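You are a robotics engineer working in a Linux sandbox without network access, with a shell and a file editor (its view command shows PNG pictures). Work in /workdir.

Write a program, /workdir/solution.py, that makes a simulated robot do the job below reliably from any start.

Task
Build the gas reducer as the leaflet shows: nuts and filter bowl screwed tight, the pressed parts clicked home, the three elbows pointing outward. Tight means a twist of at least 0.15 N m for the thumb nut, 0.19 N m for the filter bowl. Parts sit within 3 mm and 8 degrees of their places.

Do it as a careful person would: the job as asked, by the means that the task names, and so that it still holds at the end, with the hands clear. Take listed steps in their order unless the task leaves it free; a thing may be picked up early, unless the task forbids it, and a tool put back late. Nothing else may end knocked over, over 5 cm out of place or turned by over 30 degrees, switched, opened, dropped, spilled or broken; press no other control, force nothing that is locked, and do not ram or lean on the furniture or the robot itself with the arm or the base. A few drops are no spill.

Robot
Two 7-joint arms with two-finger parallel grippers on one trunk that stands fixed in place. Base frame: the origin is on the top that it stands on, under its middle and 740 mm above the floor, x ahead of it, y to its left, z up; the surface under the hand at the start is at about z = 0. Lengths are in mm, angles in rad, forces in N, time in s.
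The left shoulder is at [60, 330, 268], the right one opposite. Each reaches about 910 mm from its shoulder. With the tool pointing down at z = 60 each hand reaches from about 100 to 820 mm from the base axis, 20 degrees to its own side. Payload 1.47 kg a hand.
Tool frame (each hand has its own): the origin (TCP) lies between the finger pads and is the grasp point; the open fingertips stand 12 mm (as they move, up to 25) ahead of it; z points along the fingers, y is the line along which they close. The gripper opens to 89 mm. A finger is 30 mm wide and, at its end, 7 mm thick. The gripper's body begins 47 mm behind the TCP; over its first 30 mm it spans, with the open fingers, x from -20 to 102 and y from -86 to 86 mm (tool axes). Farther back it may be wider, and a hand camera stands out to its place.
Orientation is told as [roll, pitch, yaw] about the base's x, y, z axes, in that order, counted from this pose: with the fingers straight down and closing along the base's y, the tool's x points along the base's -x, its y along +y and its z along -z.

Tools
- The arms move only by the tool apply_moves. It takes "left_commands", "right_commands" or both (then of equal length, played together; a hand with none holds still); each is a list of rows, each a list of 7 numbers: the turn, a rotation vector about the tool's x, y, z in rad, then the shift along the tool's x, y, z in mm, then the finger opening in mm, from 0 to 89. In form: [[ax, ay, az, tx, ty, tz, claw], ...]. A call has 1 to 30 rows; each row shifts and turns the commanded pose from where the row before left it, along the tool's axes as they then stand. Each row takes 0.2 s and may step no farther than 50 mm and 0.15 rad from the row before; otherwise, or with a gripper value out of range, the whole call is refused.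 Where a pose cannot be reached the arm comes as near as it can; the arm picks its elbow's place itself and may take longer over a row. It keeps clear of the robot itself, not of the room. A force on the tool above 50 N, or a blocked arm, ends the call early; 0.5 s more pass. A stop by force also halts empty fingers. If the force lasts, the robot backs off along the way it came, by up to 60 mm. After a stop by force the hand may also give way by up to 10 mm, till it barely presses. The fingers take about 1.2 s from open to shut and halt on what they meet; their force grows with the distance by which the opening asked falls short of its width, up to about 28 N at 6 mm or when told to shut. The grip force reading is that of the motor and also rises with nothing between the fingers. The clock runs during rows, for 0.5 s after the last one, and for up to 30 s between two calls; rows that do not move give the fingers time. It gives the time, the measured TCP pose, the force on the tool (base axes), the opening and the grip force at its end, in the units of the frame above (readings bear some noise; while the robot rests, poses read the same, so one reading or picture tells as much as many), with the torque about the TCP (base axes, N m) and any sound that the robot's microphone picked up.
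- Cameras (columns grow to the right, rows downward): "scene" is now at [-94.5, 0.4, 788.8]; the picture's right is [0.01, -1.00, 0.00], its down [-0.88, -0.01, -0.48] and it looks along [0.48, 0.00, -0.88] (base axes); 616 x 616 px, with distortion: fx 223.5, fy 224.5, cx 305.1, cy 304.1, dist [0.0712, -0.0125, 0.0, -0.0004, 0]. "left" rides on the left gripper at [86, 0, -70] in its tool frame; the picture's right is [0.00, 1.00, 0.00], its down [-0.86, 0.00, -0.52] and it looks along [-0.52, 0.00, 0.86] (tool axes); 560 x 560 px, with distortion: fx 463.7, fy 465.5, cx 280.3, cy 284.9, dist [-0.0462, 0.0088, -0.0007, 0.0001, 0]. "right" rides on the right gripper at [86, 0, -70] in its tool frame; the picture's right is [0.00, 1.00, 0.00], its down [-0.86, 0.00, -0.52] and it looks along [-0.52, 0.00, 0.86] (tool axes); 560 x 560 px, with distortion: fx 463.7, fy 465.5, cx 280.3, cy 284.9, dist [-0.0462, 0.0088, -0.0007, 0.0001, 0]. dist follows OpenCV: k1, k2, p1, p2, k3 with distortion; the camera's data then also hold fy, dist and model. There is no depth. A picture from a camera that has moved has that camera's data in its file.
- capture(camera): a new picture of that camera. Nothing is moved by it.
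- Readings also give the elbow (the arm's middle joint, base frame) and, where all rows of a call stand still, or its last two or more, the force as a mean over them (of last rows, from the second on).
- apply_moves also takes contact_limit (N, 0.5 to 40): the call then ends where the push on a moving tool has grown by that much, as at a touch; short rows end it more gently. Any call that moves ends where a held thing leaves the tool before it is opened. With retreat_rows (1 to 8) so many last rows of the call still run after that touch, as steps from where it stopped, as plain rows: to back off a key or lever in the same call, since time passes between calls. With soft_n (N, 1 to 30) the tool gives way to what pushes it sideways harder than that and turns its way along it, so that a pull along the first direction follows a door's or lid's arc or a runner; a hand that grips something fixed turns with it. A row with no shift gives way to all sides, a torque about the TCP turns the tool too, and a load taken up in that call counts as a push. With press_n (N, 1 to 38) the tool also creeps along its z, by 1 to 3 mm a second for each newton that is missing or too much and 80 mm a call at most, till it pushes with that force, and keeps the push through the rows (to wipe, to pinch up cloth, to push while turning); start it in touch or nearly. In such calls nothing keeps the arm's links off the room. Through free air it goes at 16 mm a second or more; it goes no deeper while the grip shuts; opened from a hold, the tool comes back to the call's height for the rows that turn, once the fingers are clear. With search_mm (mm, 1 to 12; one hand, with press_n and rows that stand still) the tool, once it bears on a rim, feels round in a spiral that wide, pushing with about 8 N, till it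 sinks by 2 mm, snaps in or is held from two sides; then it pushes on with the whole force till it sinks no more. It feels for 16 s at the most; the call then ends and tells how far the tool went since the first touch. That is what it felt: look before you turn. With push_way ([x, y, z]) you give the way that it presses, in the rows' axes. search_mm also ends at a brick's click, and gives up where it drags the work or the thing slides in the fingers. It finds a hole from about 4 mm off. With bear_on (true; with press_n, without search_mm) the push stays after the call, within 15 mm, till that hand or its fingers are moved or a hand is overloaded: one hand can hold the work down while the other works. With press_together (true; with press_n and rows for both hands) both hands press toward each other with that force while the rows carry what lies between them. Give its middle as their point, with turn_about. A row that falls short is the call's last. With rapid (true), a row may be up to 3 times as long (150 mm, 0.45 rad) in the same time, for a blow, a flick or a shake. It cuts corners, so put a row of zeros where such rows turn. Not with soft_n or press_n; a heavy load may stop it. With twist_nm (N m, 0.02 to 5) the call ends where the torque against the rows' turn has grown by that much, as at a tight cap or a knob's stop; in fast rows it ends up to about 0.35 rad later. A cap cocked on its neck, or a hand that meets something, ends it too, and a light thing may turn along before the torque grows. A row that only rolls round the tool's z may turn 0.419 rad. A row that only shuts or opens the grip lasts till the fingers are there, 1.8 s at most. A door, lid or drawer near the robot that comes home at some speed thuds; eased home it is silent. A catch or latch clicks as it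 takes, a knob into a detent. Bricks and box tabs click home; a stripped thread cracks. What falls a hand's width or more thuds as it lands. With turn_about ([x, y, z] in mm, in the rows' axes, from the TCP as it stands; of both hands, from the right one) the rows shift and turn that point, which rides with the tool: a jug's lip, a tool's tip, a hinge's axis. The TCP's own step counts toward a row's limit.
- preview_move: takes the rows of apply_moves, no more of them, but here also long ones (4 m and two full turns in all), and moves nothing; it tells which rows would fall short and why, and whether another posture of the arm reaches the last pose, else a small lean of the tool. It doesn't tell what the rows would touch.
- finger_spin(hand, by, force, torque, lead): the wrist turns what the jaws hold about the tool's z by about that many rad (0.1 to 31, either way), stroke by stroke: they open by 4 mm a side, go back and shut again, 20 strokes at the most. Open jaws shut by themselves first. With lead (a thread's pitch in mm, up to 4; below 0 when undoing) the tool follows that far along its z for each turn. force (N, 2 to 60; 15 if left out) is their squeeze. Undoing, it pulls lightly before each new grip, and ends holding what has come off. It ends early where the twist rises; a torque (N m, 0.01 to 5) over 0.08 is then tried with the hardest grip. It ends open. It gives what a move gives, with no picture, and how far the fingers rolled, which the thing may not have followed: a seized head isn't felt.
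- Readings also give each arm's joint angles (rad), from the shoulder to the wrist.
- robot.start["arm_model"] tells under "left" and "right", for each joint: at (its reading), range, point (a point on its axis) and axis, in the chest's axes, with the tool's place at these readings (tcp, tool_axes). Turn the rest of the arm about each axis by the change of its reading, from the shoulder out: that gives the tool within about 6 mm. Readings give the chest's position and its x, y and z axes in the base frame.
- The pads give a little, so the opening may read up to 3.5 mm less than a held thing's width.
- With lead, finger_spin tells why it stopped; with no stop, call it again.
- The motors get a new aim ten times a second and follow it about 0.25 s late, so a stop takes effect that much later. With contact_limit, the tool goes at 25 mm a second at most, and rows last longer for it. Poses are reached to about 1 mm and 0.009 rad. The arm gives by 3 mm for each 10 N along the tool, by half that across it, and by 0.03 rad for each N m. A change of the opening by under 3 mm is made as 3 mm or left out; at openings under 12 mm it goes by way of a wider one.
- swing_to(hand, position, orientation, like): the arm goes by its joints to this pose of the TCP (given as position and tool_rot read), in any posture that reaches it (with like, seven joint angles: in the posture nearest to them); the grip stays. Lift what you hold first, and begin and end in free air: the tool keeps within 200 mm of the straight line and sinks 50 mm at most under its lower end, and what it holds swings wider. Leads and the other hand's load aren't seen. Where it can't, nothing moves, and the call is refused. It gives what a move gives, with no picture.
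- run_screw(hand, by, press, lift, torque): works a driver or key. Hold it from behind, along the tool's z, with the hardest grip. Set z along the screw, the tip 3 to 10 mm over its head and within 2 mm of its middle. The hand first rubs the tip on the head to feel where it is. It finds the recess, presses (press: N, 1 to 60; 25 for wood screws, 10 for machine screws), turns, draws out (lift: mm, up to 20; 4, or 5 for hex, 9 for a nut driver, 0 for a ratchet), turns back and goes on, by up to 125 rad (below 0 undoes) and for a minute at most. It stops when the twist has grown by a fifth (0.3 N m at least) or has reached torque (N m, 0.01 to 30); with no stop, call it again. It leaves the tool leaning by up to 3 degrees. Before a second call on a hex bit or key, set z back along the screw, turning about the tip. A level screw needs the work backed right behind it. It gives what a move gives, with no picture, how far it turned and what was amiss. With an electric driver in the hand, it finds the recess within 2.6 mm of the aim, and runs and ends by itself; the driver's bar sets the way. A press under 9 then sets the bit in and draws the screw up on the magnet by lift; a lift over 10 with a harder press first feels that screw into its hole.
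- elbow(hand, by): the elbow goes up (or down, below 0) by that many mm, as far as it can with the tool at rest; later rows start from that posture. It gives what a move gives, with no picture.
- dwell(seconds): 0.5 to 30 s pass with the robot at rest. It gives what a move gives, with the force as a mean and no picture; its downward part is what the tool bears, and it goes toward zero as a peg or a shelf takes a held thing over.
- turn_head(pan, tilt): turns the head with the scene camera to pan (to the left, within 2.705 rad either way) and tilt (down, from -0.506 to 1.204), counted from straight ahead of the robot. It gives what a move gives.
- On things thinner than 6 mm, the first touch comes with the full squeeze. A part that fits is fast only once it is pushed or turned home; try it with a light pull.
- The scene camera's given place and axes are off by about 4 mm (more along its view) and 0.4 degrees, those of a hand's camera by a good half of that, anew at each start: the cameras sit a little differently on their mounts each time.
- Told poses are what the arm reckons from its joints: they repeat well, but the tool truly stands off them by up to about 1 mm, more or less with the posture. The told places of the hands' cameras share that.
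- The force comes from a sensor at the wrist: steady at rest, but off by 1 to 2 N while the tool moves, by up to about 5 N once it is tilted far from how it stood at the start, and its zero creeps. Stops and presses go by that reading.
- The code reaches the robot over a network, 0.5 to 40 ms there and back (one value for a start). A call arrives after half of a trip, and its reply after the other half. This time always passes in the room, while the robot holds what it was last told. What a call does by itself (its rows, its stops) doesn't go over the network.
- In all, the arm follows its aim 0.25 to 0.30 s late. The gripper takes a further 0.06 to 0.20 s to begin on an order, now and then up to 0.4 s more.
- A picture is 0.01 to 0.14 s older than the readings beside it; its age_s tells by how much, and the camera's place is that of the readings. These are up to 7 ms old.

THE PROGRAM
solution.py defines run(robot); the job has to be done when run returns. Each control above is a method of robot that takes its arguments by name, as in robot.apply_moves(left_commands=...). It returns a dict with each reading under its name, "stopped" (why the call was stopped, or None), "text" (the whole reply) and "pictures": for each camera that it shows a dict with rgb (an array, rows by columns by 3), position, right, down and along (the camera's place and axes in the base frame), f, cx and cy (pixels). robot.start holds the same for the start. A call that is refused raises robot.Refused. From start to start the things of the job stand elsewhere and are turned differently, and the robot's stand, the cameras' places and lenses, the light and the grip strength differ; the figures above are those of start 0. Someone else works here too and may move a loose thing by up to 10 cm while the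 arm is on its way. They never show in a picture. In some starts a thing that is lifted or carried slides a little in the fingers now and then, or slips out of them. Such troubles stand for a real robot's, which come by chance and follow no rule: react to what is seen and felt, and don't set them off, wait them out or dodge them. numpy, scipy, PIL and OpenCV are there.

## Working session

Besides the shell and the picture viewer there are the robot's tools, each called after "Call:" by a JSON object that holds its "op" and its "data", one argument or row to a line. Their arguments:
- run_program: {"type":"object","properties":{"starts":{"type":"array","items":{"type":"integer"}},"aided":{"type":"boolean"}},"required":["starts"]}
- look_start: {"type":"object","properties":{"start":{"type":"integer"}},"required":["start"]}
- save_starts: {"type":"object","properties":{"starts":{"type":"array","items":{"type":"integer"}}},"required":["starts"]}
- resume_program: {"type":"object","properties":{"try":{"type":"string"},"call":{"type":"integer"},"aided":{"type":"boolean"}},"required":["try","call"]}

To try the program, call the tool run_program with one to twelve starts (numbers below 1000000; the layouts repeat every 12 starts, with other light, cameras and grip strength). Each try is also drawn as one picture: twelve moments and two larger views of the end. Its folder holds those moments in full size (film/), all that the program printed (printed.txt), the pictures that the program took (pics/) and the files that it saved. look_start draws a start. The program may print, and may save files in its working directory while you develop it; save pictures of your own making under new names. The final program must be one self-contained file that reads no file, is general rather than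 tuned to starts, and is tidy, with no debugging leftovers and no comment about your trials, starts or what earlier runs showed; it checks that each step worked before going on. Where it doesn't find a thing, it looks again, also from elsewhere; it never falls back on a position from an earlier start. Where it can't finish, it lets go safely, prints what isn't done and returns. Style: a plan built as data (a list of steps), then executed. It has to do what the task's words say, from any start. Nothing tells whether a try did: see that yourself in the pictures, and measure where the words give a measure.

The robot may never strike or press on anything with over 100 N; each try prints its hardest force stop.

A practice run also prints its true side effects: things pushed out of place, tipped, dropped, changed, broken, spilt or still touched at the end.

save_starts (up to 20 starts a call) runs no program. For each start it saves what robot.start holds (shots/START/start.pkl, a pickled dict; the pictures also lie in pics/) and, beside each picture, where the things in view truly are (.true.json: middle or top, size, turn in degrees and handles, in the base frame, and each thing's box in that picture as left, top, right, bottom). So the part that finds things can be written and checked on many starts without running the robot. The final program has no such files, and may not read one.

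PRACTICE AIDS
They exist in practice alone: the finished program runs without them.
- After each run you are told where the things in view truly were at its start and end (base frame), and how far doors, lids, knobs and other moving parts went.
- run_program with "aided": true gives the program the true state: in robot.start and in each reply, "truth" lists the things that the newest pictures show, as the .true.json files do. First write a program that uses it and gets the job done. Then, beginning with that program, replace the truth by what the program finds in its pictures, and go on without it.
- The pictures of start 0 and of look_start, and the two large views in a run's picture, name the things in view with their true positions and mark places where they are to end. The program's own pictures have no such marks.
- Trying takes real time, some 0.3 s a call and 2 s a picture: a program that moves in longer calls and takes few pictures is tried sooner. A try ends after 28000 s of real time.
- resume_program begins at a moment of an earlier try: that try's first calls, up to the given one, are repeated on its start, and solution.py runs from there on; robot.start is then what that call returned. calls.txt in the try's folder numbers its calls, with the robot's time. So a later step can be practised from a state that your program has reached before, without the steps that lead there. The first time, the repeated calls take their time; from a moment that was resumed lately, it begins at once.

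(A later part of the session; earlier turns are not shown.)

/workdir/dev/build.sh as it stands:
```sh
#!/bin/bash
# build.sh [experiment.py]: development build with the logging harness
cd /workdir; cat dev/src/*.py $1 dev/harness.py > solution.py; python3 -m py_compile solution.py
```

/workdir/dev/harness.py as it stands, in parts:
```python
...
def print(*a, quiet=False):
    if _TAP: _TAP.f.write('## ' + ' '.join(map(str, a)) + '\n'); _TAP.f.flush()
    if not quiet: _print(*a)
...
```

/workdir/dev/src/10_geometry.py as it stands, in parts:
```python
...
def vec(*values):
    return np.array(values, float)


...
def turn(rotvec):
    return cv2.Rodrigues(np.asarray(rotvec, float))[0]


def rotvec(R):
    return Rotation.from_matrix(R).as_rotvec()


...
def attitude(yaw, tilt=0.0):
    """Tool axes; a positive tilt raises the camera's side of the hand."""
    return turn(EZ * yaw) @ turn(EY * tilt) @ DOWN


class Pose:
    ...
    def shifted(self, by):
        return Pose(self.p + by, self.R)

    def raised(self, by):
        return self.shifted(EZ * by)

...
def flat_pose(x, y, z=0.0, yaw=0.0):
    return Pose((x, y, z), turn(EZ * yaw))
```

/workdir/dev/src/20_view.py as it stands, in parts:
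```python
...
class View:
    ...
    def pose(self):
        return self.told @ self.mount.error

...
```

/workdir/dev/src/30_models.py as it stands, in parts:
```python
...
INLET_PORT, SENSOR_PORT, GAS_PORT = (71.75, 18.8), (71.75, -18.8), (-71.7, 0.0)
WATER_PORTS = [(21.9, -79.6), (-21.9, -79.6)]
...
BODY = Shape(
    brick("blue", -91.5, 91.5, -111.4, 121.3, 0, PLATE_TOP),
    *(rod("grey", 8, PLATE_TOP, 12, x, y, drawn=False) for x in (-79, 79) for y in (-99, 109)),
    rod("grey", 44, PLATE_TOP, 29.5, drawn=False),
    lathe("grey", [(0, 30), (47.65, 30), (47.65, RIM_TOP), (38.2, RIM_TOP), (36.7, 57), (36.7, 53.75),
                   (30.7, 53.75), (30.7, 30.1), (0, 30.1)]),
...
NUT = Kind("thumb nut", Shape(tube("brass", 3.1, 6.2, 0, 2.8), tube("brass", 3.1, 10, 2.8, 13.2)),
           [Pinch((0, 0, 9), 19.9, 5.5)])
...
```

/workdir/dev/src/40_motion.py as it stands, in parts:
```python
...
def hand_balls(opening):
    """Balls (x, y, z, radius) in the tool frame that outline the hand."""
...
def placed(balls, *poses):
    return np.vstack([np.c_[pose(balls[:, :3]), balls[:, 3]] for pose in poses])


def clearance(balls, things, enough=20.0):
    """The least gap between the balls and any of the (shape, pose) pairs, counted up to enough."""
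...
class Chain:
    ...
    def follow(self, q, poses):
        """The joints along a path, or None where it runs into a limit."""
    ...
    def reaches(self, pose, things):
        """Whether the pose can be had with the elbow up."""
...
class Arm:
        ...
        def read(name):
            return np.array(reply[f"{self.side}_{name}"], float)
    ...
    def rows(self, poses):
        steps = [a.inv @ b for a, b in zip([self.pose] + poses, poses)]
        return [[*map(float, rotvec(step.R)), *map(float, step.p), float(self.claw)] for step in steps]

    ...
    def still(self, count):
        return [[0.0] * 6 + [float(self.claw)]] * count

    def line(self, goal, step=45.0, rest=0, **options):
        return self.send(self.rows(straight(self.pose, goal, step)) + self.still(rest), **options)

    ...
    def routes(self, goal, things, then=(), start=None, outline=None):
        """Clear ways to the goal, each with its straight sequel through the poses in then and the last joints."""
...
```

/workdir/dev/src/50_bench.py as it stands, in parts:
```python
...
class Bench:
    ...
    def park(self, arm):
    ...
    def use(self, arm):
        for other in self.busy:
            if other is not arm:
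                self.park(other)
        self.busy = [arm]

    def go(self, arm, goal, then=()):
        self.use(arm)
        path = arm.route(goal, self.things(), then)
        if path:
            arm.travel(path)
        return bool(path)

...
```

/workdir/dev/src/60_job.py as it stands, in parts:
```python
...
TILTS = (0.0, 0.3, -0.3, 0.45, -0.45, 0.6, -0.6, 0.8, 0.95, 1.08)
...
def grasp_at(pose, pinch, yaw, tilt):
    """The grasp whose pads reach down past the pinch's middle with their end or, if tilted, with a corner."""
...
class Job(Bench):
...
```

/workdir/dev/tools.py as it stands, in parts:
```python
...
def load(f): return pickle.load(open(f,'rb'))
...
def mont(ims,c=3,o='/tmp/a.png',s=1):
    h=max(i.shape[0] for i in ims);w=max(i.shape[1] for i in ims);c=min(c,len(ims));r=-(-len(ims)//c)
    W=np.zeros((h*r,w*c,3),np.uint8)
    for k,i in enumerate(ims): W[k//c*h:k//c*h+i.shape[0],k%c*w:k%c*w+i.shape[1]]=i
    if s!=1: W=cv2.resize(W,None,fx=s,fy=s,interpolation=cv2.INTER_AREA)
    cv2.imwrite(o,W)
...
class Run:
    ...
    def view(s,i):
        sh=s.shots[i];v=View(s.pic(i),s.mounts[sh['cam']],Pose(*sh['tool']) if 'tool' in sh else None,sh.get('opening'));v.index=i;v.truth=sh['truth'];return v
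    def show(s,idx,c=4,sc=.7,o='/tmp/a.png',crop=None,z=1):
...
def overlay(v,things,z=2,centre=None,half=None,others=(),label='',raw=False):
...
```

```bash
cd /workdir && L=runs/009_start0/log.txt; n=$(grep -n '^130 ' $L | head -1 | cut -d: -f1); sed -n "$n,+16p" $L | grep -v '^##' | sed 's/q\[[^]]*\]//' | cut -c1-420; grep -i -E 'sound|click|thud|heard' $L | cut -c1-400 | head; python3 -c "
exec(open('dev/tools.py').read())
r=Run(9,0)
print([(i,s.get('by')) for i,s in enumerate(r.shots) if s.get('by') not in ('watch',None)])
r.show([24,25,26,27,28,29,33,34,38,39,40,41],4,.62)
"
```

```text
130 t280.0 apply_moves {'left':(1,[-0.0,0.0,-0.0,-0.53,-0.17,16.89],24.6)} -> [417.0,-19.2,101.9] [-0.003,-0.001,3.133] [0.4,0.0,-0.2] [0.0,0.05,0.01] 24.9 0.1  
131 t281.7 apply_moves {'left':(2,[-0.0,0.0,-0.0,-0.02,-0.15,24.49],24.6),'contact_limit':5} -> [416.6,-19.1,77.9] [0.004,-0.002,-3.142] [0.2,-0.3,0.0] [0.04,0.02,0.01] 24.9 0.1  
132 t282.7 apply_moves {'left':(2,[0.0,0.0,0.01,0.25,-0.09,0.34],24.6)} -> [416.6,-19.1,78.0] [0.005,-0.002,3.133] [0.3,-0.4,0.1] [0.06,0.05,0.01] 24.9 0.1  
133 t283.7 apply_moves {'left':(2,[0.0,0.0,-0.0,0.25,-0.09,0.41],24.6)} -> [417.2,-19.2,76.9] [-0.003,0.007,3.133] [0.4,-0.4,0.1] [0.06,0.06,0.0] 24.9 0.0  
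134 t284.6 apply_moves {'left':(2,[-0.0,-0.01,-0.0,-0.17,-0.16,-0.36],24.6)} -> [417.3,-19.2,78.0] [-0.004,-0.002,3.133] [0.4,0.0,0.3] [0.0,0.06,0.0] 24.9 0.2  
135 t285.6 apply_moves {'left':(2,[-0.0,0.0,-0.0,-0.24,-0.15,0.41],24.6)} -> [417.0,-18.2,77.6] [-0.004,-0.002,3.133] [0.4,0.0,0.4] [0.01,0.07,0.01] 24.9 0.0  
136 t287.1 apply_moves {'left':(3,[0.0,0.0,0.0,0.0,0.0,0.0],7.6)} -> [417.0,-18.4,77.5] [0.0,-0.002,3.136] [0.6,-0.2,0.4] [0.02,0.09,0.01] 7.6 0.1  
137 t288.9 apply_moves {'left':(6,[0.0,0.0,0.0,0.0,0.0,0.0],7.6),'press_n':10} -> [417.1,-19.2,65.9] [0.0,-0.002,3.138] [-3.5,2.6,11.3] [0.16,0.06,0.04] 8.0 0.5  
138 t290.7 apply_moves {'left':(6,[0.0,0.0,0.0,0.0,0.0,0.0],7.6),'press_n':20} -> [417.1,-19.3,65.9] [0.0,-0.002,3.138] [-7.1,4.3,18.2] [0.24,0.09,0.05] 8.0 0.7  
139 t292.4 apply_moves {'left':(6,[0.0,0.0,0.0,0.0,0.0,0.0],7.6),'press_n':30} -> [417.1,-19.5,65.8] [-0.002,-0.003,3.138] [-11.4,8.0,29.6] [0.39,0.17,0.06] 8.4 1.9  
140 t293.9 apply_moves {'left':(6,[0.0,0.0,0.0,0.0,0.0,0.0],7.6),'press_n':38} -> [417.3,-20.0,66.2] [-0.004,-0.002,-3.14] [0.6,0.5,0.6] [-0.02,0.07,0.02] 9.1 2.1  stops so far: 1, the hardest at 52 N | stopped in row 5 (left hand): the force on the tool passed its limit at 52 N (the readings are from after the stop); the commanded pose is now the measured one
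141 t295.6 apply_moves {'left':(3,[0.0,0.0,0.0,0.0,0.0,0.0],14.1)} -> [417.0,-20.1,66.3] [-0.001,-0.002,3.141] [0.0,-0.7,0.5] [0.02,0.03,0.01] 14.1 0.0  stops so far: 1, the hardest at 52 N
142 t297.2 apply_moves {'left':(5,[0.0,0.0,0.0,-0.1,-0.05,-50.0],14.1)} -> [417.7,-21.1,115.8] [-0.001,0.0,3.141] [0.2,-0.3,-0.1] [0.04,0.04,0.0] 14.1 0.1  stops so far: 1, the hardest at 52 N
[(24, 'pick'), (25, 'pick'), (26, 'check_hold'), (27, 'examine'), (28, 'regrip'), (29, 'examine'), (33, 'pick'), (34, 'pick'), (38, 'pick'), (39, 'pick'), (40, 'check_hold'), (41, 'examine'), (44, 'pick'), (45, 'pick'), (46, 'check_hold'), (47, 'examine'), (49, 'pick'), (50, 'pick'), (51, 'check_hold'), (52, 'examine'), (54, 'pick'), (55, 'pick'), (56, 'check_hold'), (57, 'examine'), (59, 'pick'), (60, 'pick'), (61, 'check_hold'), (63, 'pick'), (64, 'pick'), (65, 'check_hold'), (66, 'examine'), (68, 'pick'), (69, 'pick'), (70, 'check_hold'), (71, 'examine'), (73, 'pick'), (74, 'pick'), (75, 'check_hold'), (76, 'examine'), (78, 'pick'), (79, 'pick'), (80, 'check_hold'), (81, 'examine'), (83, 'pick'), (84, 'pick'), (85, 'check_hold'), (87, 'pick'), (88, 'pick'), (89, 'check_hold'), (90, 'examine'), (91, 'regrip'), (92, 'examine'), (94, 'pick'), (95, 'pick'), (96, 'check_hold'), (97, 'examine'), (117, 'pick'), (118, 'pick'), (119, 'check_hold'), (121, 'pick'), (122, 'pick'), (123, 'check_hold'), (124, 'examine'), (125, 'regrip'), (126, 'examine'), (128, 'pick'), (129, 'pick'), (130, 'check_hold'), (131, 'examine'), (132, 'regrip'), (133, 'examine')]
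```

View /tmp/a.png

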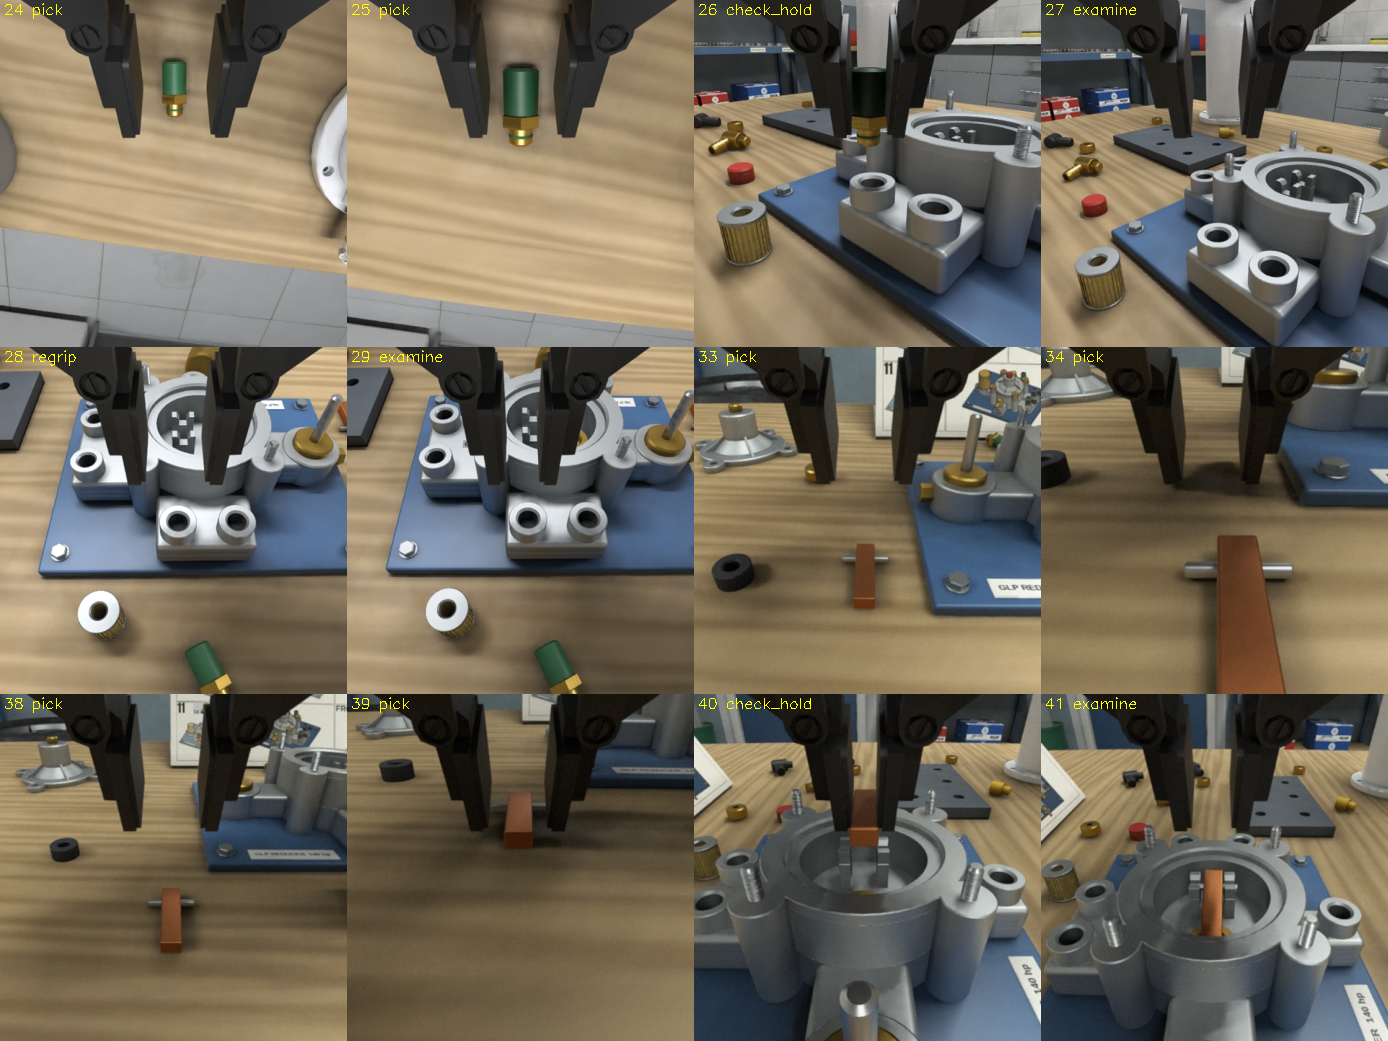

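```bash
cd /workdir && cat > /tmp/t.py <<'E'
exec(open('dev/tools.py').read())
r=Run(9,0)
for i in (24,25,26,27,28): print(i,[ (t['centre'],t['size'],t.get('yaw')) for t in r.shots[i]['truth'] if 'sensor' in t['name']], r.shots[i]['tool'][0])
for i in (95,96,97): print(i,[ (t['centre'],t['size'],t.get('yaw')) for t in r.shots[i]['truth'] if 'gas' in t['name']])
for i in range(122,134): print(i,[ (t['centre'],t['size'],t.get('yaw')) for t in r.shots[i]['truth'] if 'water' in t['name']])
print(r.shots[133]['truth'][0])
B=flat_pose(345.05,-.45,-.18,-.003)
ims=[]
v=r.view(26);ims.append(overlay(v,[(BODY,B)],4,B((71.75,-18.8,60)),100,raw=True))
for i,p in ((97,GAS_PORT),(124,WATER_PORTS[0]),(130,WATER_PORTS[0]),(131,WATER_PORTS[1]),(96,GAS_PORT)):
    v=r.view(i);ims.append(overlay(v,[(BODY,B)],4,B((*p,50)),100,raw=True,label=str(i)))
mont(ims,3,s=.6)
E
python3 /tmp/t.py
```

```text
24 [] [  89.1 -156.    90.3]
25 [] [  89.1 -156.4   27.6]
26 [] [430.8  -5.9  95.2]
27 [] [430.2  -5.1 126.7]
28 [] [417.5 -19.2 119.3]
95 [([402.0, -248.0, 8.0], [19.0, 40.0, 33.0], 23.0)]
96 [([277.0, 11.0, 75.0], [19.0, 40.0, 33.0], 150.0)]
97 [([278.0, 9.0, 50.0], [19.0, 40.0, 33.0], 152.0)]
122 [([445.0, -205.0, 9.0], [40.0, 19.0, 33.0], 140.0), ([378.0, -392.0, 9.0], [40.0, 19.0, 33.0], 137.0)]
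123 [([365.0, -90.0, 76.0], [40.0, 19.0, 33.0], -117.0), ([378.0, -392.0, 9.0], [40.0, 19.0, 33.0], 137.0)]
124 [([363.0, -89.0, 50.0], [40.0, 19.0, 33.0], -116.0), ([378.0, -392.0, 9.0], [40.0, 19.0, 33.0], 137.0)]
125 [([363.0, -89.0, 50.0], [40.0, 19.0, 33.0], -116.0), ([378.0, -392.0, 9.0], [40.0, 19.0, 33.0], 137.0)]
126 [([368.0, -90.0, 50.0], [40.0, 19.0, 33.0], -88.0), ([378.0, -392.0, 9.0], [40.0, 19.0, 33.0], 137.0)]
127 [([368.0, -90.0, 50.0], [40.0, 19.0, 33.0], -88.0), ([378.0, -392.0, 9.0], [40.0, 19.0, 33.0], 137.0)]
128 [([368.0, -90.0, 50.0], [40.0, 19.0, 33.0], -88.0), ([378.0, -392.0, 9.0], [40.0, 19.0, 33.0], 137.0)]
129 [([368.0, -90.0, 50.0], [40.0, 19.0, 33.0], -88.0), ([378.0, -392.0, 9.0], [40.0, 19.0, 33.0], 137.0)]
130 [([368.0, -90.0, 50.0], [40.0, 19.0, 33.0], -88.0), ([325.0, -91.0, 75.0], [40.0, 19.0, 33.0], -94.0)]
131 [([368.0, -90.0, 50.0], [40.0, 19.0, 33.0], -88.0), ([323.0, -90.0, 50.0], [40.0, 19.0, 33.0], -91.0)]
132 [([368.0, -90.0, 50.0], [40.0, 19.0, 33.0], -88.0), ([323.0, -90.0, 50.0], [40.0, 19.0, 33.0], -91.0)]
133 [([368.0, -90.0, 50.0], [40.0, 19.0, 33.0], -88.0), ([323.0, -90.0, 50.0], [40.0, 19.0, 33.0], -89.0)]
{'name': 'valve lever', 'centre': [344.0, 1.0, 45.0], 'size': [44.0, 28.0, 8.0], 'yaw': -90.0, 'tilt': 14, 'foot_top_z': [36.0, 55.0]}
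```

View /tmp/a.png

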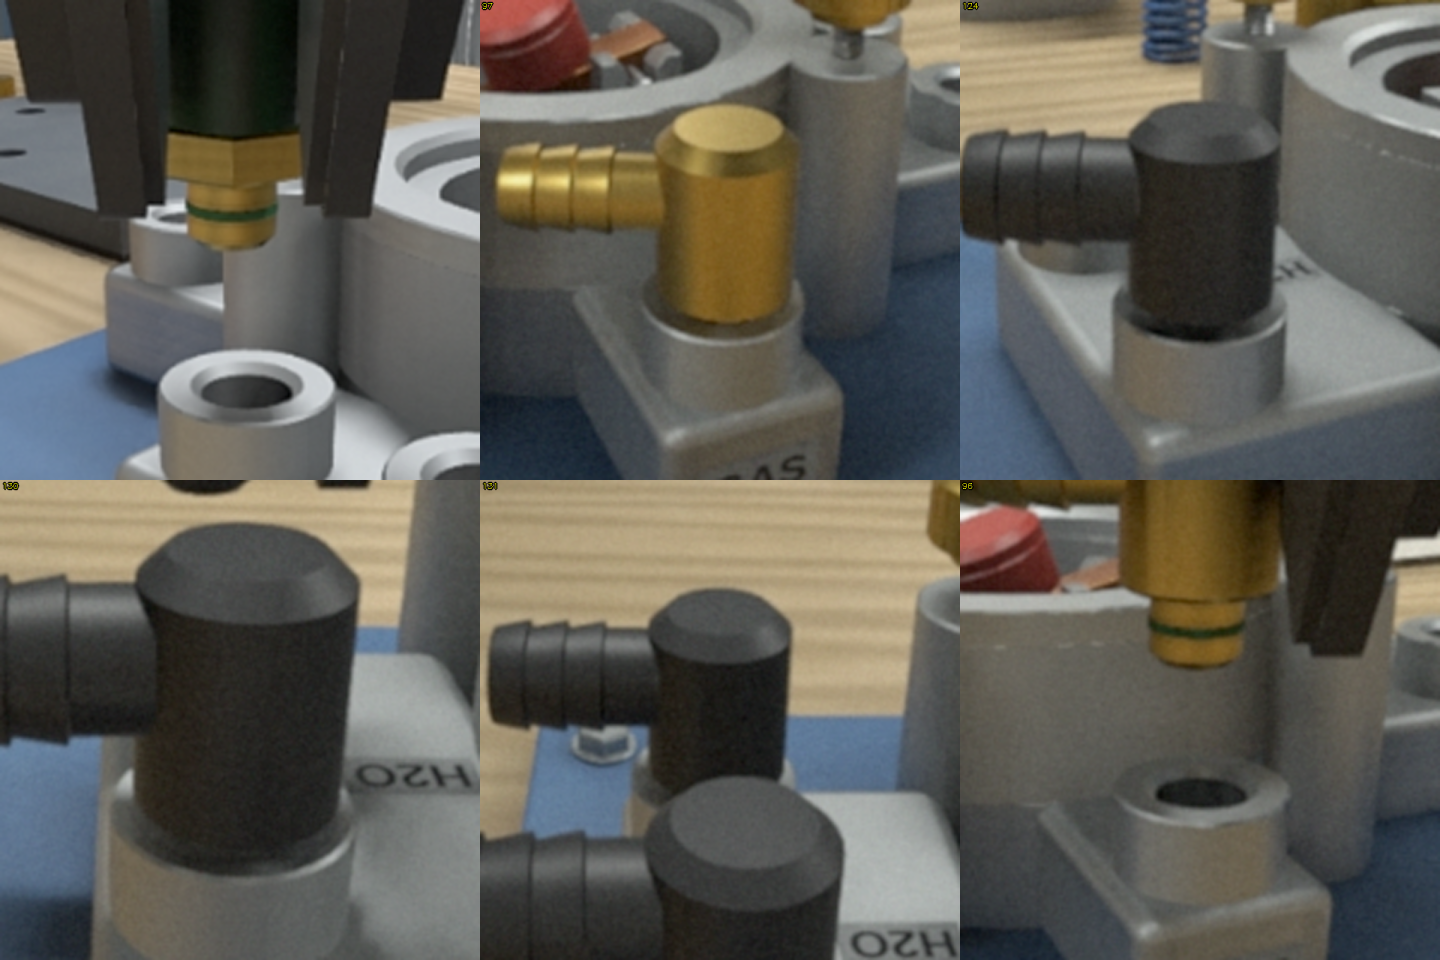

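```bash
cd /workdir && L=runs/009_start0/log.txt; n=$(grep -n '===== inlet bung' $L | head -1 | cut -d: -f1); sed -n "$n,+16p" $L | cut -c1-330; echo; n=$(grep -n '===== diaphragm' $L | head -1 | cut -d: -f1); sed -n "$((n-4)),+22p" $L | cut -c1-330; echo; tail -14 runs/009_start1/log.txt | cut -c1-330; python3 -c "
import pickle;s=pickle.load(open('shots/0/start.pkl','rb'));print(s['arm_model']['left']['range'])"
```

```text
## ===== inlet bung
73 tNone preview_move {'right':(27,[-0.41,-0.54,1.46,-294.24,849.73,-107.82],89.0)} ->  every row is in reach
74 t139.9 apply_moves {'right':(27,[-0.41,-0.54,1.46,-294.24,849.73,-107.82],89.0)} -> [371.4,-622.2,327.7] [-0.007,-0.004,2.391] [0.2,0.2,0.3] [-0.03,0.05,0.0] 88.7 0.2 q[-0.9,-0.2,0.1,1.9,0.0,1.4,-0.0] 
75 tNone preview_move {'left':(17,[-0.01,-0.0,0.75,-544.69,818.68,212.95],89.0)} ->  left hand would fall short: row 15, 16, 17 (row 15: the arm would meet the other arm; short by 22.0 mm and 0.017 rad; no clear posture reaches the last pose from here; it does with the tool turned by [-0.262, 0.0, 0.0] rad about the base axes)
76 tNone preview_move {'left':(15,[-0.01,-0.0,0.75,-461.66,726.63,213.38],89.0)} ->  left hand would fall short: row 12, 13, 14, 15 (row 12: the arm would meet the other arm; short by 12.0 mm and 0.0 rad; no clear posture reaches the last pose from here; it does with the tool turned by [-0.262, 0.0, 0.0] rad about the base axes)
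77 tNone preview_move {'left':(17,[-0.01,-0.0,0.36,-653.32,654.17,212.96],89.0)} ->  left hand would fall short: row 15, 16, 17 (row 15: the arm would meet the other arm; short by 19.0 mm and 0.0 rad; no clear posture reaches the last pose from here; it does with the tool turned by [-0.244, 0.105, 0.0] rad about the base axes)
78 tNone preview_move {'left':(20,[-0.01,-0.0,0.36,-653.3,653.42,212.95],89.0)} ->  left hand would fall short: row 18, 19, 20 (row 18: the arm would meet the other arm; short by 54.0 mm and 0.0 rad; no clear posture reaches the last pose from here; it does with the tool turned by [-0.244, 0.105, 0.0] rad about the base axes)
79 tNone preview_move {'left':(1,[-0.01,-0.0,0.0,0.37,0.76,-0.2],89.0)} ->  every row is in reach
80 t143.8 apply_moves {'left':(1,[-0.01,-0.0,0.0,0.37,0.76,-0.2],89.0)} -> [374.9,623.0,330.3] [0.0,-0.002,-2.389] [0.0,0.0,0.1] [-0.01,0.0,0.0] 88.7 0.2 q[-0.7,-0.2,-0.0,1.9,-0.0,1.4,0.0] 
81 tNone preview_move {'right':(21,[-0.18,-0.31,-1.12,-214.63,-389.15,261.23],89.0)} ->  every row is in reach
82 t149.0 apply_moves {'right':(23,[-0.18,-0.31,-1.12,-214.63,-389.15,261.23],89.0)} -> [220.8,-216.6,102.7] [0.002,-0.305,-2.75] [0.5,-0.2,0.4] [0.04,0.08,-0.02] 88.7 0.1 q[-0.2,-0.7,0.8,2.8,0.5,1.2,-0.2] 
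83 tNone capture {'camera':'right'} -> #21 
## seen inlet bung[ 173. -234.]0 valve pin[  78. -157.]-0?
## the inlet bung cannot be gripped where it lies
## ===== inlet bung
84 tNone preview_move {'right':(21,[0.17,0.32,1.12,184.11,409.14,-264.24],89.0)} ->  every row is in reach
85 t183.8 apply_moves {'right':(21,[0.17,0.32,1.12,184.11,409.14,-264.24],89.0)} -> [373.4,-623.8,331.0] [-0.002,0.002,2.393] [0.2,-0.1,0.7] [0.0,0.04,-0.01] 88.7 0.1 q[-0.8,-0.2,0.0,1.9,0.0,1.4,-0.0] 

194 t394.4 apply_moves {'right':(5,[0.0,0.0,0.0,-21.21,0.0,-45.28],15.8)} -> [344.9,10.1,125.2] [0.0,-0.438,-1.569] [0.4,0.0,0.6] [0.02,0.08,-0.03] 16.0 0.1 q[0.8,0.3,0.3,1.9,-0.3,1.3,-0.4] stops so far: 1, the hardest at 52 N
195 tNone capture {'camera':'right'} -> #41 
## body [344.95  -0.83   0.11] 0.0006 0.68 7142
## examine [-0.42  0.01  1.39] [-0.05  0.08] yaw -1.2 0.57 0.76
## ===== diaphragm
196 tNone preview_move {'right':(12,[-0.24,0.37,-1.16,315.67,117.03,-71.55],89.0)} ->  every row is in reach
197 t398.1 apply_moves {'right':(14,[-0.24,0.37,-1.16,315.67,117.03,-71.55],89.0)} -> [274.3,350.5,115.6] [-0.002,0.0,-0.394] [0.2,0.1,0.8] [-0.03,0.04,0.0] 88.7 0.2 q[1.1,1.2,0.5,0.6,-0.4,1.4,-1.4] stops so far: 1, the hardest at 52 N
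198 tNone capture {'camera':'right'} -> #42 
## seen diaphragm[293. 343.]1 ring magnet[277. 232.]1? spring seat[403. 204.]1 valve pin[210. 299.]1
199 t410.5 apply_moves {'right':(4,[0.0,0.0,0.0,0.0,-0.33,-164.4],89.0)} -> [273.2,349.3,149.9] [0.002,0.0,-0.396] [0.8,0.3,0.8] [-0.06,0.11,0.0] 88.7 0.1 q[1.2,1.2,0.4,0.4,-0.4,1.6,-1.4] right hand out of reach, approached as far as the arm can: row 1 (row 1: the arm is stretched; short by 7.0 mm and 0.0 rad) | stops so far: 1,
200 t411.7 swing_to {'hand':'right','position':[273.2,349.3,149.9],'orientation':[0.0020000000000000018,0.0,-0.39599999999999996],'like':[1.2669473541999954,1.1596028211278009,0.0005249594012914441,0.46266060425420646,-0.0008133225623325063,1.5172324453883146,-1.478520961095524]} -> [273.9,349.4,151.2] [0.003,0.002,-0.396] [0.3,
201 t412.7 apply_moves {'right':(3,[0.0,0.0,0.0,0.26,0.39,-128.8],89.0)} -> [273.3,348.1,160.2] [0.006,0.002,-0.395] [0.5,0.0,0.7] [-0.02,0.07,0.0] 88.7 0.1 q[1.2,1.2,0.1,0.4,-0.1,1.6,-1.5] right hand out of reach, approached as far as the arm can: row 1 (row 1: the arm is stretched; short by 32.0 mm and 0.0 rad) | stops so far:
202 t413.8 apply_moves {'right':(3,[0.0,0.0,0.0,0.24,0.72,-119.8],89.0)} -> [272.0,345.9,169.6] [0.006,0.002,-0.395] [0.2,0.2,1.6] [-0.03,0.05,-0.01] 88.7 0.0 q[1.3,1.2,0.1,0.3,-0.1,1.6,-1.5] right hand out of reach, approached as far as the arm can: row 1 (row 1: the arm is stretched; short by 31.0 mm and 0.0 rad) | stops so fa
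## the right arm finds no way to its side
## ===== diaphragm
203 t417.1 apply_moves {'right':(3,[0.0,0.0,0.0,0.22,0.66,-110.4],89.0)} -> [271.7,344.5,175.5] [0.006,0.002,-0.395] [0.3,0.3,1.2] [-0.05,0.05,-0.01] 88.7 0.0 q[1.3,1.2,0.1,0.3,-0.1,1.6,-1.5] right hand out of reach, approached as far as the arm can: row 1 (row 1: the arm is stretched; short by 31.0 mm and 0.0 rad) | stops so fa
204 t418.1 apply_moves {'right':(3,[0.0,0.0,0.0,0.21,0.63,-104.5],89.0)} -> [270.7,342.3,185.8] [0.004,0.002,-0.395] [0.5,-0.4,0.9] [0.04,0.08,0.0] 88.7 0.1 q[1.3,1.2,0.1,0.4,-0.1,1.6,-1.5] right hand out of reach, approached as far as the arm can: row 1 (row 1: the arm is stretched; short by 24.0 mm and 0.0 rad) | stops so far:
205 t419.2 apply_moves {'right':(3,[0.0,0.0,0.0,0.19,0.38,-94.2],89.0)} -> [270.6,341.1,190.9] [0.006,0.002,-0.395] [0.5,0.2,0.9] [-0.05,0.09,-0.01] 88.7 0.1 q[1.2,1.1,0.1,0.4,-0.1,1.6,-1.5] right hand out of reach, approached as far as the arm can: row 1 (row 1: the arm is stretched; short by 27.0 mm and 0.0 rad) | stops so far
## the right arm finds no way to its side
## ===== main spring
206 t421.4 apply_moves {'right':(2,[0.0,0.0,0.0,0.18,0.53,-89.1],89.0)} -> [270.5,340.5,195.2] [0.006,0.002,-0.395] [0.3,-0.4,0.8] [0.05,0.04,0.0] 88.7 0.1 q[1.2,1.1,0.1,0.4,-0.1,1.6,-1.5] right hand out of reach, approached as far as the arm can: row 1 (row 1: the arm is stretched; short by 41.0 mm and 0.0 rad) | stops so far: 
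207 t422.4 apply_moves {'right':(2,[0.0,0.0,0.0,0.17,0.51,-84.8],89.0)} -> [270.0,339.7,199.5] [0.009,0.002,-0.395] [0.3,0.1,1.1] [-0.03,0.05,-0.01] 88.7 0.1 q[1.3,1.1,0.1,0.4,-0.1,1.6,-1.5] right hand out of reach, approached as far as the arm can: row 1 (row 1: the arm is stretched; short by 39.0 mm and 0.0 rad) | stops so far
208 t423.5 apply_moves {'right':(2,[0.0,0.0,0.0,0.16,0.72,-80.5],89.0)} -> [269.3,338.6,203.9] [0.008,0.002,-0.395] [0.2,-0.5,0.8] [0.05,0.03,-0.01] 88.7 0.1 q[1.3,1.1,0.1,0.4,-0.1,1.6,-1.5] right hand out of reach, approached as far as the arm can: row 1 (row 1: the arm is stretched; short by 36.0 mm and 0.0 rad) | stops so far

67 tNone preview_move {'right':(16,[0.16,-0.15,0.36,519.2,206.32,-157.63],89.0)} ->  every row is in reach
## move right yaw -3.63 tilt -0.45 open 31.5 to [ 471.51 -241.23    8.8 ] yaw -3.93 tries 1
68 t140.8 apply_moves {'right':(6,[0.04,-0.15,0.09,-38.17,1.19,20.87],31.5)} -> [140.0,233.6,93.3] [0.005,-0.447,2.649] [0.4,0.0,0.1] [-0.01,0.05,0.01] 31.2 0.0 q[0.5,0.7,0.9,1.9,-0.1,0.7,1.8] 
69 tNone capture {'camera':'right'} -> #15 
## hover [-0.54  0.27  0.  ] 0.72 0.78
70 t141.8 apply_moves {'right':(1,[0.0,-0.0,-0.0,5.06,0.41,8.67],31.5)} -> [140.9,233.0,83.3] [-0.002,-0.454,2.653] [0.3,0.0,0.0] [-0.02,0.04,0.01] 31.2 0.0 q[0.5,0.7,0.9,1.9,-0.1,0.7,1.8] 
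71 t145.1 apply_moves {'right':(5,[-0.0,0.0,0.0,22.8,0.42,47.45],31.5),'contact_limit':6} -> [141.0,232.1,30.2] [-0.002,-0.454,2.653] [0.2,0.1,0.2] [-0.03,0.01,0.01] 31.2 0.1 q[0.6,0.8,0.8,1.9,-0.2,0.6,1.8] 
72 tNone capture {'camera':'right'} -> #16 
## between [132.55 237.15   8.93] vs hover [-0.4   0.31 -0.38] 0.71 up [-1.   -0.    0.01] off [ 0.5  -0.71 -0.46]
73 t147.0 apply_moves {'right':(3,[0.0,0.0,0.0,0.0,0.0,0.0],9.5)} -> [140.9,232.2,30.2] [0.005,-0.447,2.649] [0.3,0.2,0.1] [-0.04,0.04,0.01] 18.1 18.8 q[0.6,0.8,0.8,1.9,-0.2,0.6,1.8] 
74 t148.3 apply_moves {'right':(4,[0.0,0.0,0.0,-27.04,0.28,-56.41],9.5)} -> [140.9,232.1,92.6] [0.002,-0.445,2.649] [0.1,0.5,0.2] [-0.07,-0.01,0.03] 18.1 19.4 q[0.5,0.7,0.9,1.9,-0.1,0.7,1.8] 
75 tNone preview_move {'right':(23,[0.12,-0.02,0.27,561.5,201.3,-180.87],9.5)} ->  right hand would fall short: row 2 (row 2: the arm would meet the other arm; short by 15.0 mm and 0.0 rad; another posture of the arm reaches the last pose)
## there is no way for the inlet bung to its place
## real 157s, in calls 125s, pictures 17
[[-3.05433, 3.05433], [-2.02458, 2.05949], [-3.05433, 3.05433], [-0.05236, 3.15905], [-3.05433, 3.05433], [-1.65806, 3.10669], [-3.05433, 3.05433]]
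```

```bash
cd /workdir && ls runs/009_start0 runs/009_start0/film | head -30; sed -n 95,100p runs/009_start0/calls.txt | cut -c1-400
```

```text
runs/009_start0:
calls.txt
film
film.png
log.txt
pics
printed.txt
shots.pkl
solution.py

runs/009_start0/film:
00_0s.png
01_38s.png
02_75s.png
03_114s.png
04_193s.png
05_294s.png
06_413s.png
07_667s.png
08_1029s.png
09_1291s.png
10_1563s.png
11_1766s.png
95 222.7 s preview_move
96 228.3 s apply_moves
97 228.8 s preview_move
98 228.9 s preview_move
99 229.1 s preview_move
100 229.6 s preview_move
```

```bash
cd /workdir && cat > dev/e5.py <<'E'

def run(robot):
    import pickle, time
    job = Job(robot)
    rng = np.random.default_rng(int(abs(job.arms[0].pose.p[0] * 1000 + job.arms[0].pose.p[1])))
    for arm in job.arms: job.park(arm)
    data = []; moves = []
    t0 = time.time()
    while time.time() - t0 < 150:
        k = rng.integers(2); arm, other = job.arms[k], job.arms[1 - k]
        c, r0, r1 = [(other.chain.foot, 100, 230), (vec(0, 0, 0), 80, 180), (arm.chain.foot, 100, 230)][rng.choice(3, p=[.35, .25, .4])]
        a = rng.uniform(-1.8, 1.8); r = rng.uniform(r0, r1)
        g = grasp_at(Pose(c + r * vec(np.cos(a), np.sin(a), 0)), NUT.pinches[0], rng.uniform(0, 6.28), rng.choice(TILTS))
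        if clearance(placed(hand_balls(34), g.tool), job.trunk) < 4 or not arm.chain.reaches(g.tool, job.trunk): continue
        arm.claw = 34.0
        top = g.tool.raised(120)
        for path, onward, q in itertools.islice(arm.routes(top, job.trunk, [g.tool], outline=hand_balls(34)), 1):
            poses = path + onward; track = arm.chain.follow(arm.q, poses)
            idx = list(range(len(poses)))
            while len(idx) > 30: idx = idx[:-12][1::2] + idx[-12:]
            try: rep = robot.preview_move(**{arm.side + '_commands': arm.rows([poses[i] for i in idx])})
            except robot.Refused: continue
            data.append(dict(side=arm.side, poses=[(poses[i].p, poses[i].R) for i in idx], q=[track[i] for i in idx], other=other.q, text=rep['text']))
    for arm in job.arms:
        job.use(arm)
        send = arm.send
        def rec(rows, **o):
            before = (arm.pose.p, arm.pose.R); r = send(rows, **o); moves.append((arm.side, before, rows, o, (arm.pose.p, arm.pose.R))); return r
        arm.send = rec
        for i in range(7):
            goal = Pose((rng.uniform(290, 400), rng.uniform(-50, 50), 170), attitude(arm.sign * -rng.uniform(2.6, 4.6), [0, -.5, .5][i % 3]))
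            if not job.go(arm, goal): continue
            arm.line(goal.raised(-15), step=10, rest=1)
            arm.send(arm.still(2))
            arm.line(goal.raised(-27), step=2.5, rest=2, **({'contact_limit': 3} if i % 2 else {}))
            arm.line(goal.raised(-30).shifted(vec(.4, 0, 0)), step=3, rest=2)
        arm.send = send
    pickle.dump((data, moves, {k: v for k, v in robot.start.items() if k != 'pictures'}), open('data.pkl', 'wb'))
    print(len(data), len(moves))
E
dev/build.sh dev/e5.py
```

```text
(no output)
```

Call:
{"op": "run_program", "data": {
  "starts": [0,3],
  "aided": true
}}

```text
start 0: the program ran to its end; ended at 185 s after 438 calls; force stops 0; side effects: none; picture: runs/010_start0/film.png
truly, at the start (base frame, mm): valve lever middle [279.0, 156.0, 4.0], turned 0.0 degrees; diaphragm middle [293.0, 343.0, 11.0], turned -23.0 degrees; main spring middle [122.0, 28.0, 15.0], turned 141.0 degrees; spring seat middle [405.0, 202.0, 7.0], turned 21.0 degrees; reducer cover middle [482.0, 302.0, 27.0], turned 124.0 degrees; filter element middle [466.0, -63.0, 13.0], turned -42.0 degrees; ring magnet middle [277.0, 230.0, 5.0], turned -80.0 degrees; thumb nut middle [482.0, -165.0, 7.0], turned -111.0 degrees; thumb nut middle [194.0, -399.0, 7.0], turned 75.0 degrees; thumb nut middle [147.0, -79.0, 7.0], turned -150.0 degrees; thumb nut middle [363.0, -329.0, 7.0], turned 129.0 degrees; adjuster cap middle [427.0, -161.0, 7.0], turned -120.0 degrees; filter bowl middle [202.0, 18.0, 19.0], turned 166.0 degrees; water elbow middle [475.0, -340.0, 9.0], turned 113.0 degrees; water elbow middle [378.0, -392.0, 9.0], turned 137.0 degrees; gas elbow middle [402.0, -248.0, 8.0], turned 23.0 degrees
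truly, at the end (base frame, mm): valve lever middle [279.0, 156.0, 4.0], turned 0.0 degrees; diaphragm middle [293.0, 343.0, 11.0], turned -23.0 degrees; main spring middle [122.0, 28.0, 15.0], turned 141.0 degrees; spring seat middle [405.0, 202.0, 7.0], turned 21.0 degrees; reducer cover middle [482.0, 302.0, 27.0], turned 124.0 degrees; filter element middle [466.0, -63.0, 13.0], turned -42.0 degrees; ring magnet middle [277.0, 230.0, 5.0], turned -80.0 degrees; thumb nut middle [482.0, -165.0, 7.0], turned -111.0 degrees; thumb nut middle [194.0, -399.0, 7.0], turned 75.0 degrees; thumb nut middle [147.0, -79.0, 7.0], turned -150.0 degrees; thumb nut middle [363.0, -329.0, 7.0], turned 129.0 degrees; adjuster cap middle [427.0, -161.0, 7.0], turned -120.0 degrees; filter bowl middle [202.0, 18.0, 19.0], turned 166.0 degrees; water elbow middle [475.0, -340.0, 9.0], turned 113.0 degrees; water elbow middle [378.0, -392.0, 9.0], turned 137.0 degrees; gas elbow middle [402.0, -248.0, 8.0], turned 23.0 degrees
346 70
real 244s, in calls 192s, pictures 0

start 3: the program ran to its end; ended at 181 s after 401 calls; force stops 0; side effects: none; picture: runs/010_start3/film.png
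truly, at the start (base frame, mm): valve pin middle [387.0, 286.0, 7.0], turned -27.0 degrees; valve lever middle [175.0, 300.0, 4.0], turned 175.0 degrees; diaphragm middle [220.0, 470.0, 11.0], turned 126.0 degrees; main spring middle [466.0, 154.0, 15.0], turned 151.0 degrees; spring seat middle [337.0, 313.0, 7.0], turned -76.0 degrees; reducer cover middle [358.0, 522.0, 27.0], turned -62.0 degrees; filter element middle [368.0, 387.0, 13.0], turned 39.0 degrees; ring magnet middle [435.0, 313.0, 5.0], turned -144.0 degrees; thumb nut middle [363.0, -229.0, 7.0], turned -166.0 degrees; thumb nut middle [368.0, -79.0, 7.0], turned 166.0 degrees; thumb nut middle [347.0, -312.0, 7.0], turned 166.0 degrees; thumb nut middle [372.0, -130.0, 7.0], turned -100.0 degrees; adjuster cap middle [477.0, 51.0, 7.0], turned 84.0 degrees; filter bowl middle [472.0, 421.0, 19.0], turned 179.0 degrees; water elbow middle [147.0, -139.0, 9.0], turned -121.0 degrees; water elbow middle [439.0, -77.0, 9.0], turned -119.0 degrees
truly, at the end (base frame, mm): valve pin middle [387.0, 286.0, 7.0], turned -27.0 degrees; valve lever middle [175.0, 300.0, 4.0], turned 175.0 degrees; main spring middle [466.0, 154.0, 15.0], turned 151.0 degrees; spring seat middle [337.0, 313.0, 7.0], turned -76.0 degrees; reducer cover middle [358.0, 522.0, 27.0], turned -62.0 degrees; filter element middle [368.0, 387.0, 13.0], turned 39.0 degrees; ring magnet middle [435.0, 313.0, 5.0], turned -144.0 degrees; thumb nut middle [363.0, -229.0, 7.0], turned -166.0 degrees; thumb nut middle [368.0, -79.0, 7.0], turned 166.0 degrees; thumb nut middle [347.0, -312.0, 7.0], turned 166.0 degrees; thumb nut middle [372.0, -130.0, 7.0], turned -100.0 degrees; adjuster cap middle [477.0, 51.0, 7.0], turned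 84.0 degrees; filter bowl middle [472.0, 421.0, 19.0], turned 179.0 degrees; water elbow middle [147.0, -139.0, 9.0], turned -121.0 degrees; water elbow middle [439.0, -77.0, 9.0], turned -119.0 degrees; gas elbow middle [160.0, 91.0, 8.0], turned 50.0 degrees
308 70
real 245s, in calls 201s, pictures 0
```

```bash
cd /workdir && cat > /tmp/t.py <<'E'
exec(open('dev/tools.py').read())
import re,collections
data,moves,st=load('runs/010_start0/data.pkl')
cmd={}
for side,b,rows,o,a in moves[:35]:
    c=cmd.setdefault(side,Pose(*b))
    for r in rows: c=c@Pose(r[3:6],turn(r[:3]))
    cmd[side]=c
    m=Pose(*b)
    for r in rows: m=m@Pose(r[3:6],turn(r[:3]))
    print(side,len(rows),'lim' if o else '   ','vs cmd',a[0]-c.p,rotvec(a[1]@c.R.T)*1000,'vs goal',a[0]-m.p,rotvec(a[1]@m.R.T)*1000)
C=collections.Counter()
for s in (0,3):
  for d in load(f'runs/010_start{s}/data.pkl')[0]:
    m=re.search(r'\(row (\d+): ([^;]*);',d['text']);C[m.group(2) if m else 'ok']+=1
print(C)
E
python3 /tmp/t.py
```

```text
left 23     vs cmd [-0.93  1.26 -2.9 ] [ 7.04  1.85 -0.55] vs goal [-0.93  1.26 -2.9 ] [ 7.04  1.85 -0.55]
left 3     vs cmd [-0.68  1.11 -2.21] [ 6.02  3.57 -1.11] vs goal [ 0.27 -0.24  0.7 ] [-1.02  1.72 -0.56]
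left 2     vs cmd [-0.78  1.11 -2.21] [ 6.02  3.57 -1.11] vs goal [-0.1  0.   0. ] [0. 0. 0.]
left 8     vs cmd [-0.66  1.05 -1.81] [ 5.    5.29 -1.68] vs goal [ 0.17 -0.14  0.4 ] [-1.02  1.72 -0.56]
left 4     vs cmd [-0.81  0.73 -1.91] [ 3.98  7.01 -2.24] vs goal [-0.13 -0.34 -0.1 ] [-1.02  1.72 -0.56]
left 10     vs cmd [-0.31  0.79 -1.62] [ 1.04 -2.71 -1.54] vs goal [ 0.13  0.11 -0.2 ] [-2.95 -9.72  0.69]
left 3     vs cmd [-0.93  1.02 -1.82] [ 6.61 -0.35 -0.69] vs goal [-0.67  0.21 -0.2 ] [5.58 2.36 0.85]
left 2     vs cmd [-0.73  1.02 -1.62] [ 5.51 -2.23 -0.21] vs goal [0.2 0.  0.2] [-1.1  -1.88  0.48]
left 7 lim vs cmd [-0.47  1.39 -1.72] [ 1.28 -0.71 -0.07] vs goal [ 0.23  0.31 -0.1 ] [-4.23  1.52  0.14]
left 3     vs cmd [-0.74  1.4  -1.82] [5.87 0.76 1.27] vs goal [-0.27  0.01 -0.1 ] [4.59 1.47 1.34]
left 12     vs cmd [-0.33  1.18 -2.35] [ 6.24  5.11 -0.25] vs goal [ 0.33 -0.16 -0.2 ] [ 0.36  4.35 -1.51]
left 3     vs cmd [-0.27  0.81 -2.05] [5.88 0.76 0.34] vs goal [ 0.13 -0.46  0.3 ] [-0.35 -4.35  0.58]
left 2     vs cmd [-0.27  0.81 -1.85] [5.88 0.76 0.34] vs goal [0.  0.  0.2] [0. 0. 0.]
left 8     vs cmd [-1.05  1.43 -2.44] [5.92 6.06 0.81] vs goal [-0.77  0.54 -0.6 ] [0.03 5.3  0.49]
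left 3     vs cmd [-1.44  0.68 -2.05] [5.56 1.71 1.4 ] vs goal [-0.37 -0.76  0.4 ] [-0.35 -4.35  0.58]
left 15     vs cmd [-0.46  1.04 -1.29] [2.81 2.36 2.37] vs goal [0.98 0.56 0.5 ] [-2.75  0.65  0.98]
left 3     vs cmd [-0.81  1.25 -2.09] [2.81 2.37 3.35] vs goal [-0.32  0.16 -0.8 ] [-0.   -0.    0.98]
left 2     vs cmd [-0.71  1.15 -1.79] [1.11 1.32 3.35] vs goal [ 0.1 -0.1  0.3] [-1.7  -1.05 -0.  ]
left 7 lim vs cmd [-1.05  1.42 -1.19] [-0.6   0.27  4.33] vs goal [-0.32  0.26  0.6 ] [-1.7  -1.05  0.98]
left 4     vs cmd [-0.86  0.99 -1.59] [ 6.94  1.35 -3.7 ] vs goal [ 0.18 -0.44 -0.4 ] [ 7.54  1.09 -8.03]
left 8     vs cmd [-1.13  0.98 -2.01] [ 8.61  3.99 -4.92] vs goal [-0.25  0.25 -0.3 ] [ 1.67  2.64 -1.21]
left 3     vs cmd [-1.33  1.46 -2.01] [8.17 5.99 2.34] vs goal [-0.15  0.35  0.  ] [-0.42  1.98  7.27]
left 2     vs cmd [-1.33  1.46 -1.91] [8.17 5.99 2.34] vs goal [0.  0.  0.1] [0. 0. 0.]
left 7     vs cmd [-1.16  1.61 -2.31] [7.76 7.96 0.6 ] vs goal [ 0.25  0.05 -0.4 ] [-0.41  1.98 -1.73]
left 3     vs cmd [-1.13  1.58 -1.72] [ 6.19  0.69 -0.45] vs goal [ 0.05 -0.05  0.6 ] [-1.57 -7.27 -1.08]
left 15     vs cmd [-1.36  1.31 -1.94] [ 2.58  6.92 -6.22] vs goal [-0.25 -0.08 -0.2 ] [-3.61  6.25 -5.74]
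left 3     vs cmd [-1.11  1.37 -1.74] [-1.36  4.73 -2.42] vs goal [0.35 0.02 0.2 ] [-3.93 -2.19  3.81]
left 2     vs cmd [-1.11  1.37 -1.64] [-1.36  4.73 -2.42] vs goal [0.  0.  0.1] [0. 0. 0.]
left 7 lim vs cmd [-1.22  1.27 -1.24] [3.96 2.1  0.21] vs goal [-0.05 -0.08  0.4 ] [ 5.32 -2.63  2.61]
left 4     vs cmd [-0.68  1.31 -1.44] [ 9.27 -0.52  2.83] vs goal [ 0.55  0.02 -0.2 ] [ 5.32 -2.63  2.61]
left 8     vs cmd [-1.09  1.08 -1.88] [ 5.88  2.37 -2.02] vs goal [-0.49  0.17 -0.1 ] [-3.4   2.91 -4.84]
left 3     vs cmd [-1.42  1.54 -1.38] [2.86 4.35 1.13] vs goal [-0.29  0.37  0.5 ] [-3.02  1.98  3.16]
left 2     vs cmd [-1.42  1.54 -1.18] [2.86 4.35 1.13] vs goal [0.  0.  0.2] [0. 0. 0.]
left 8     vs cmd [-1.66  1.55 -1.98] [ 1.12 -1.82 -3.71] vs goal [-0.19 -0.03 -0.8 ] [-1.74 -6.16 -4.85]
left 3     vs cmd [-0.75  1.12 -1.48] [ 7.56  0.94 -0.56] vs goal [ 0.91 -0.43  0.5 ] [6.44 2.75 3.16]
Counter({'ok': 488, 'the arm would meet the other arm': 147, "the arm would meet the robot's body": 19})
```

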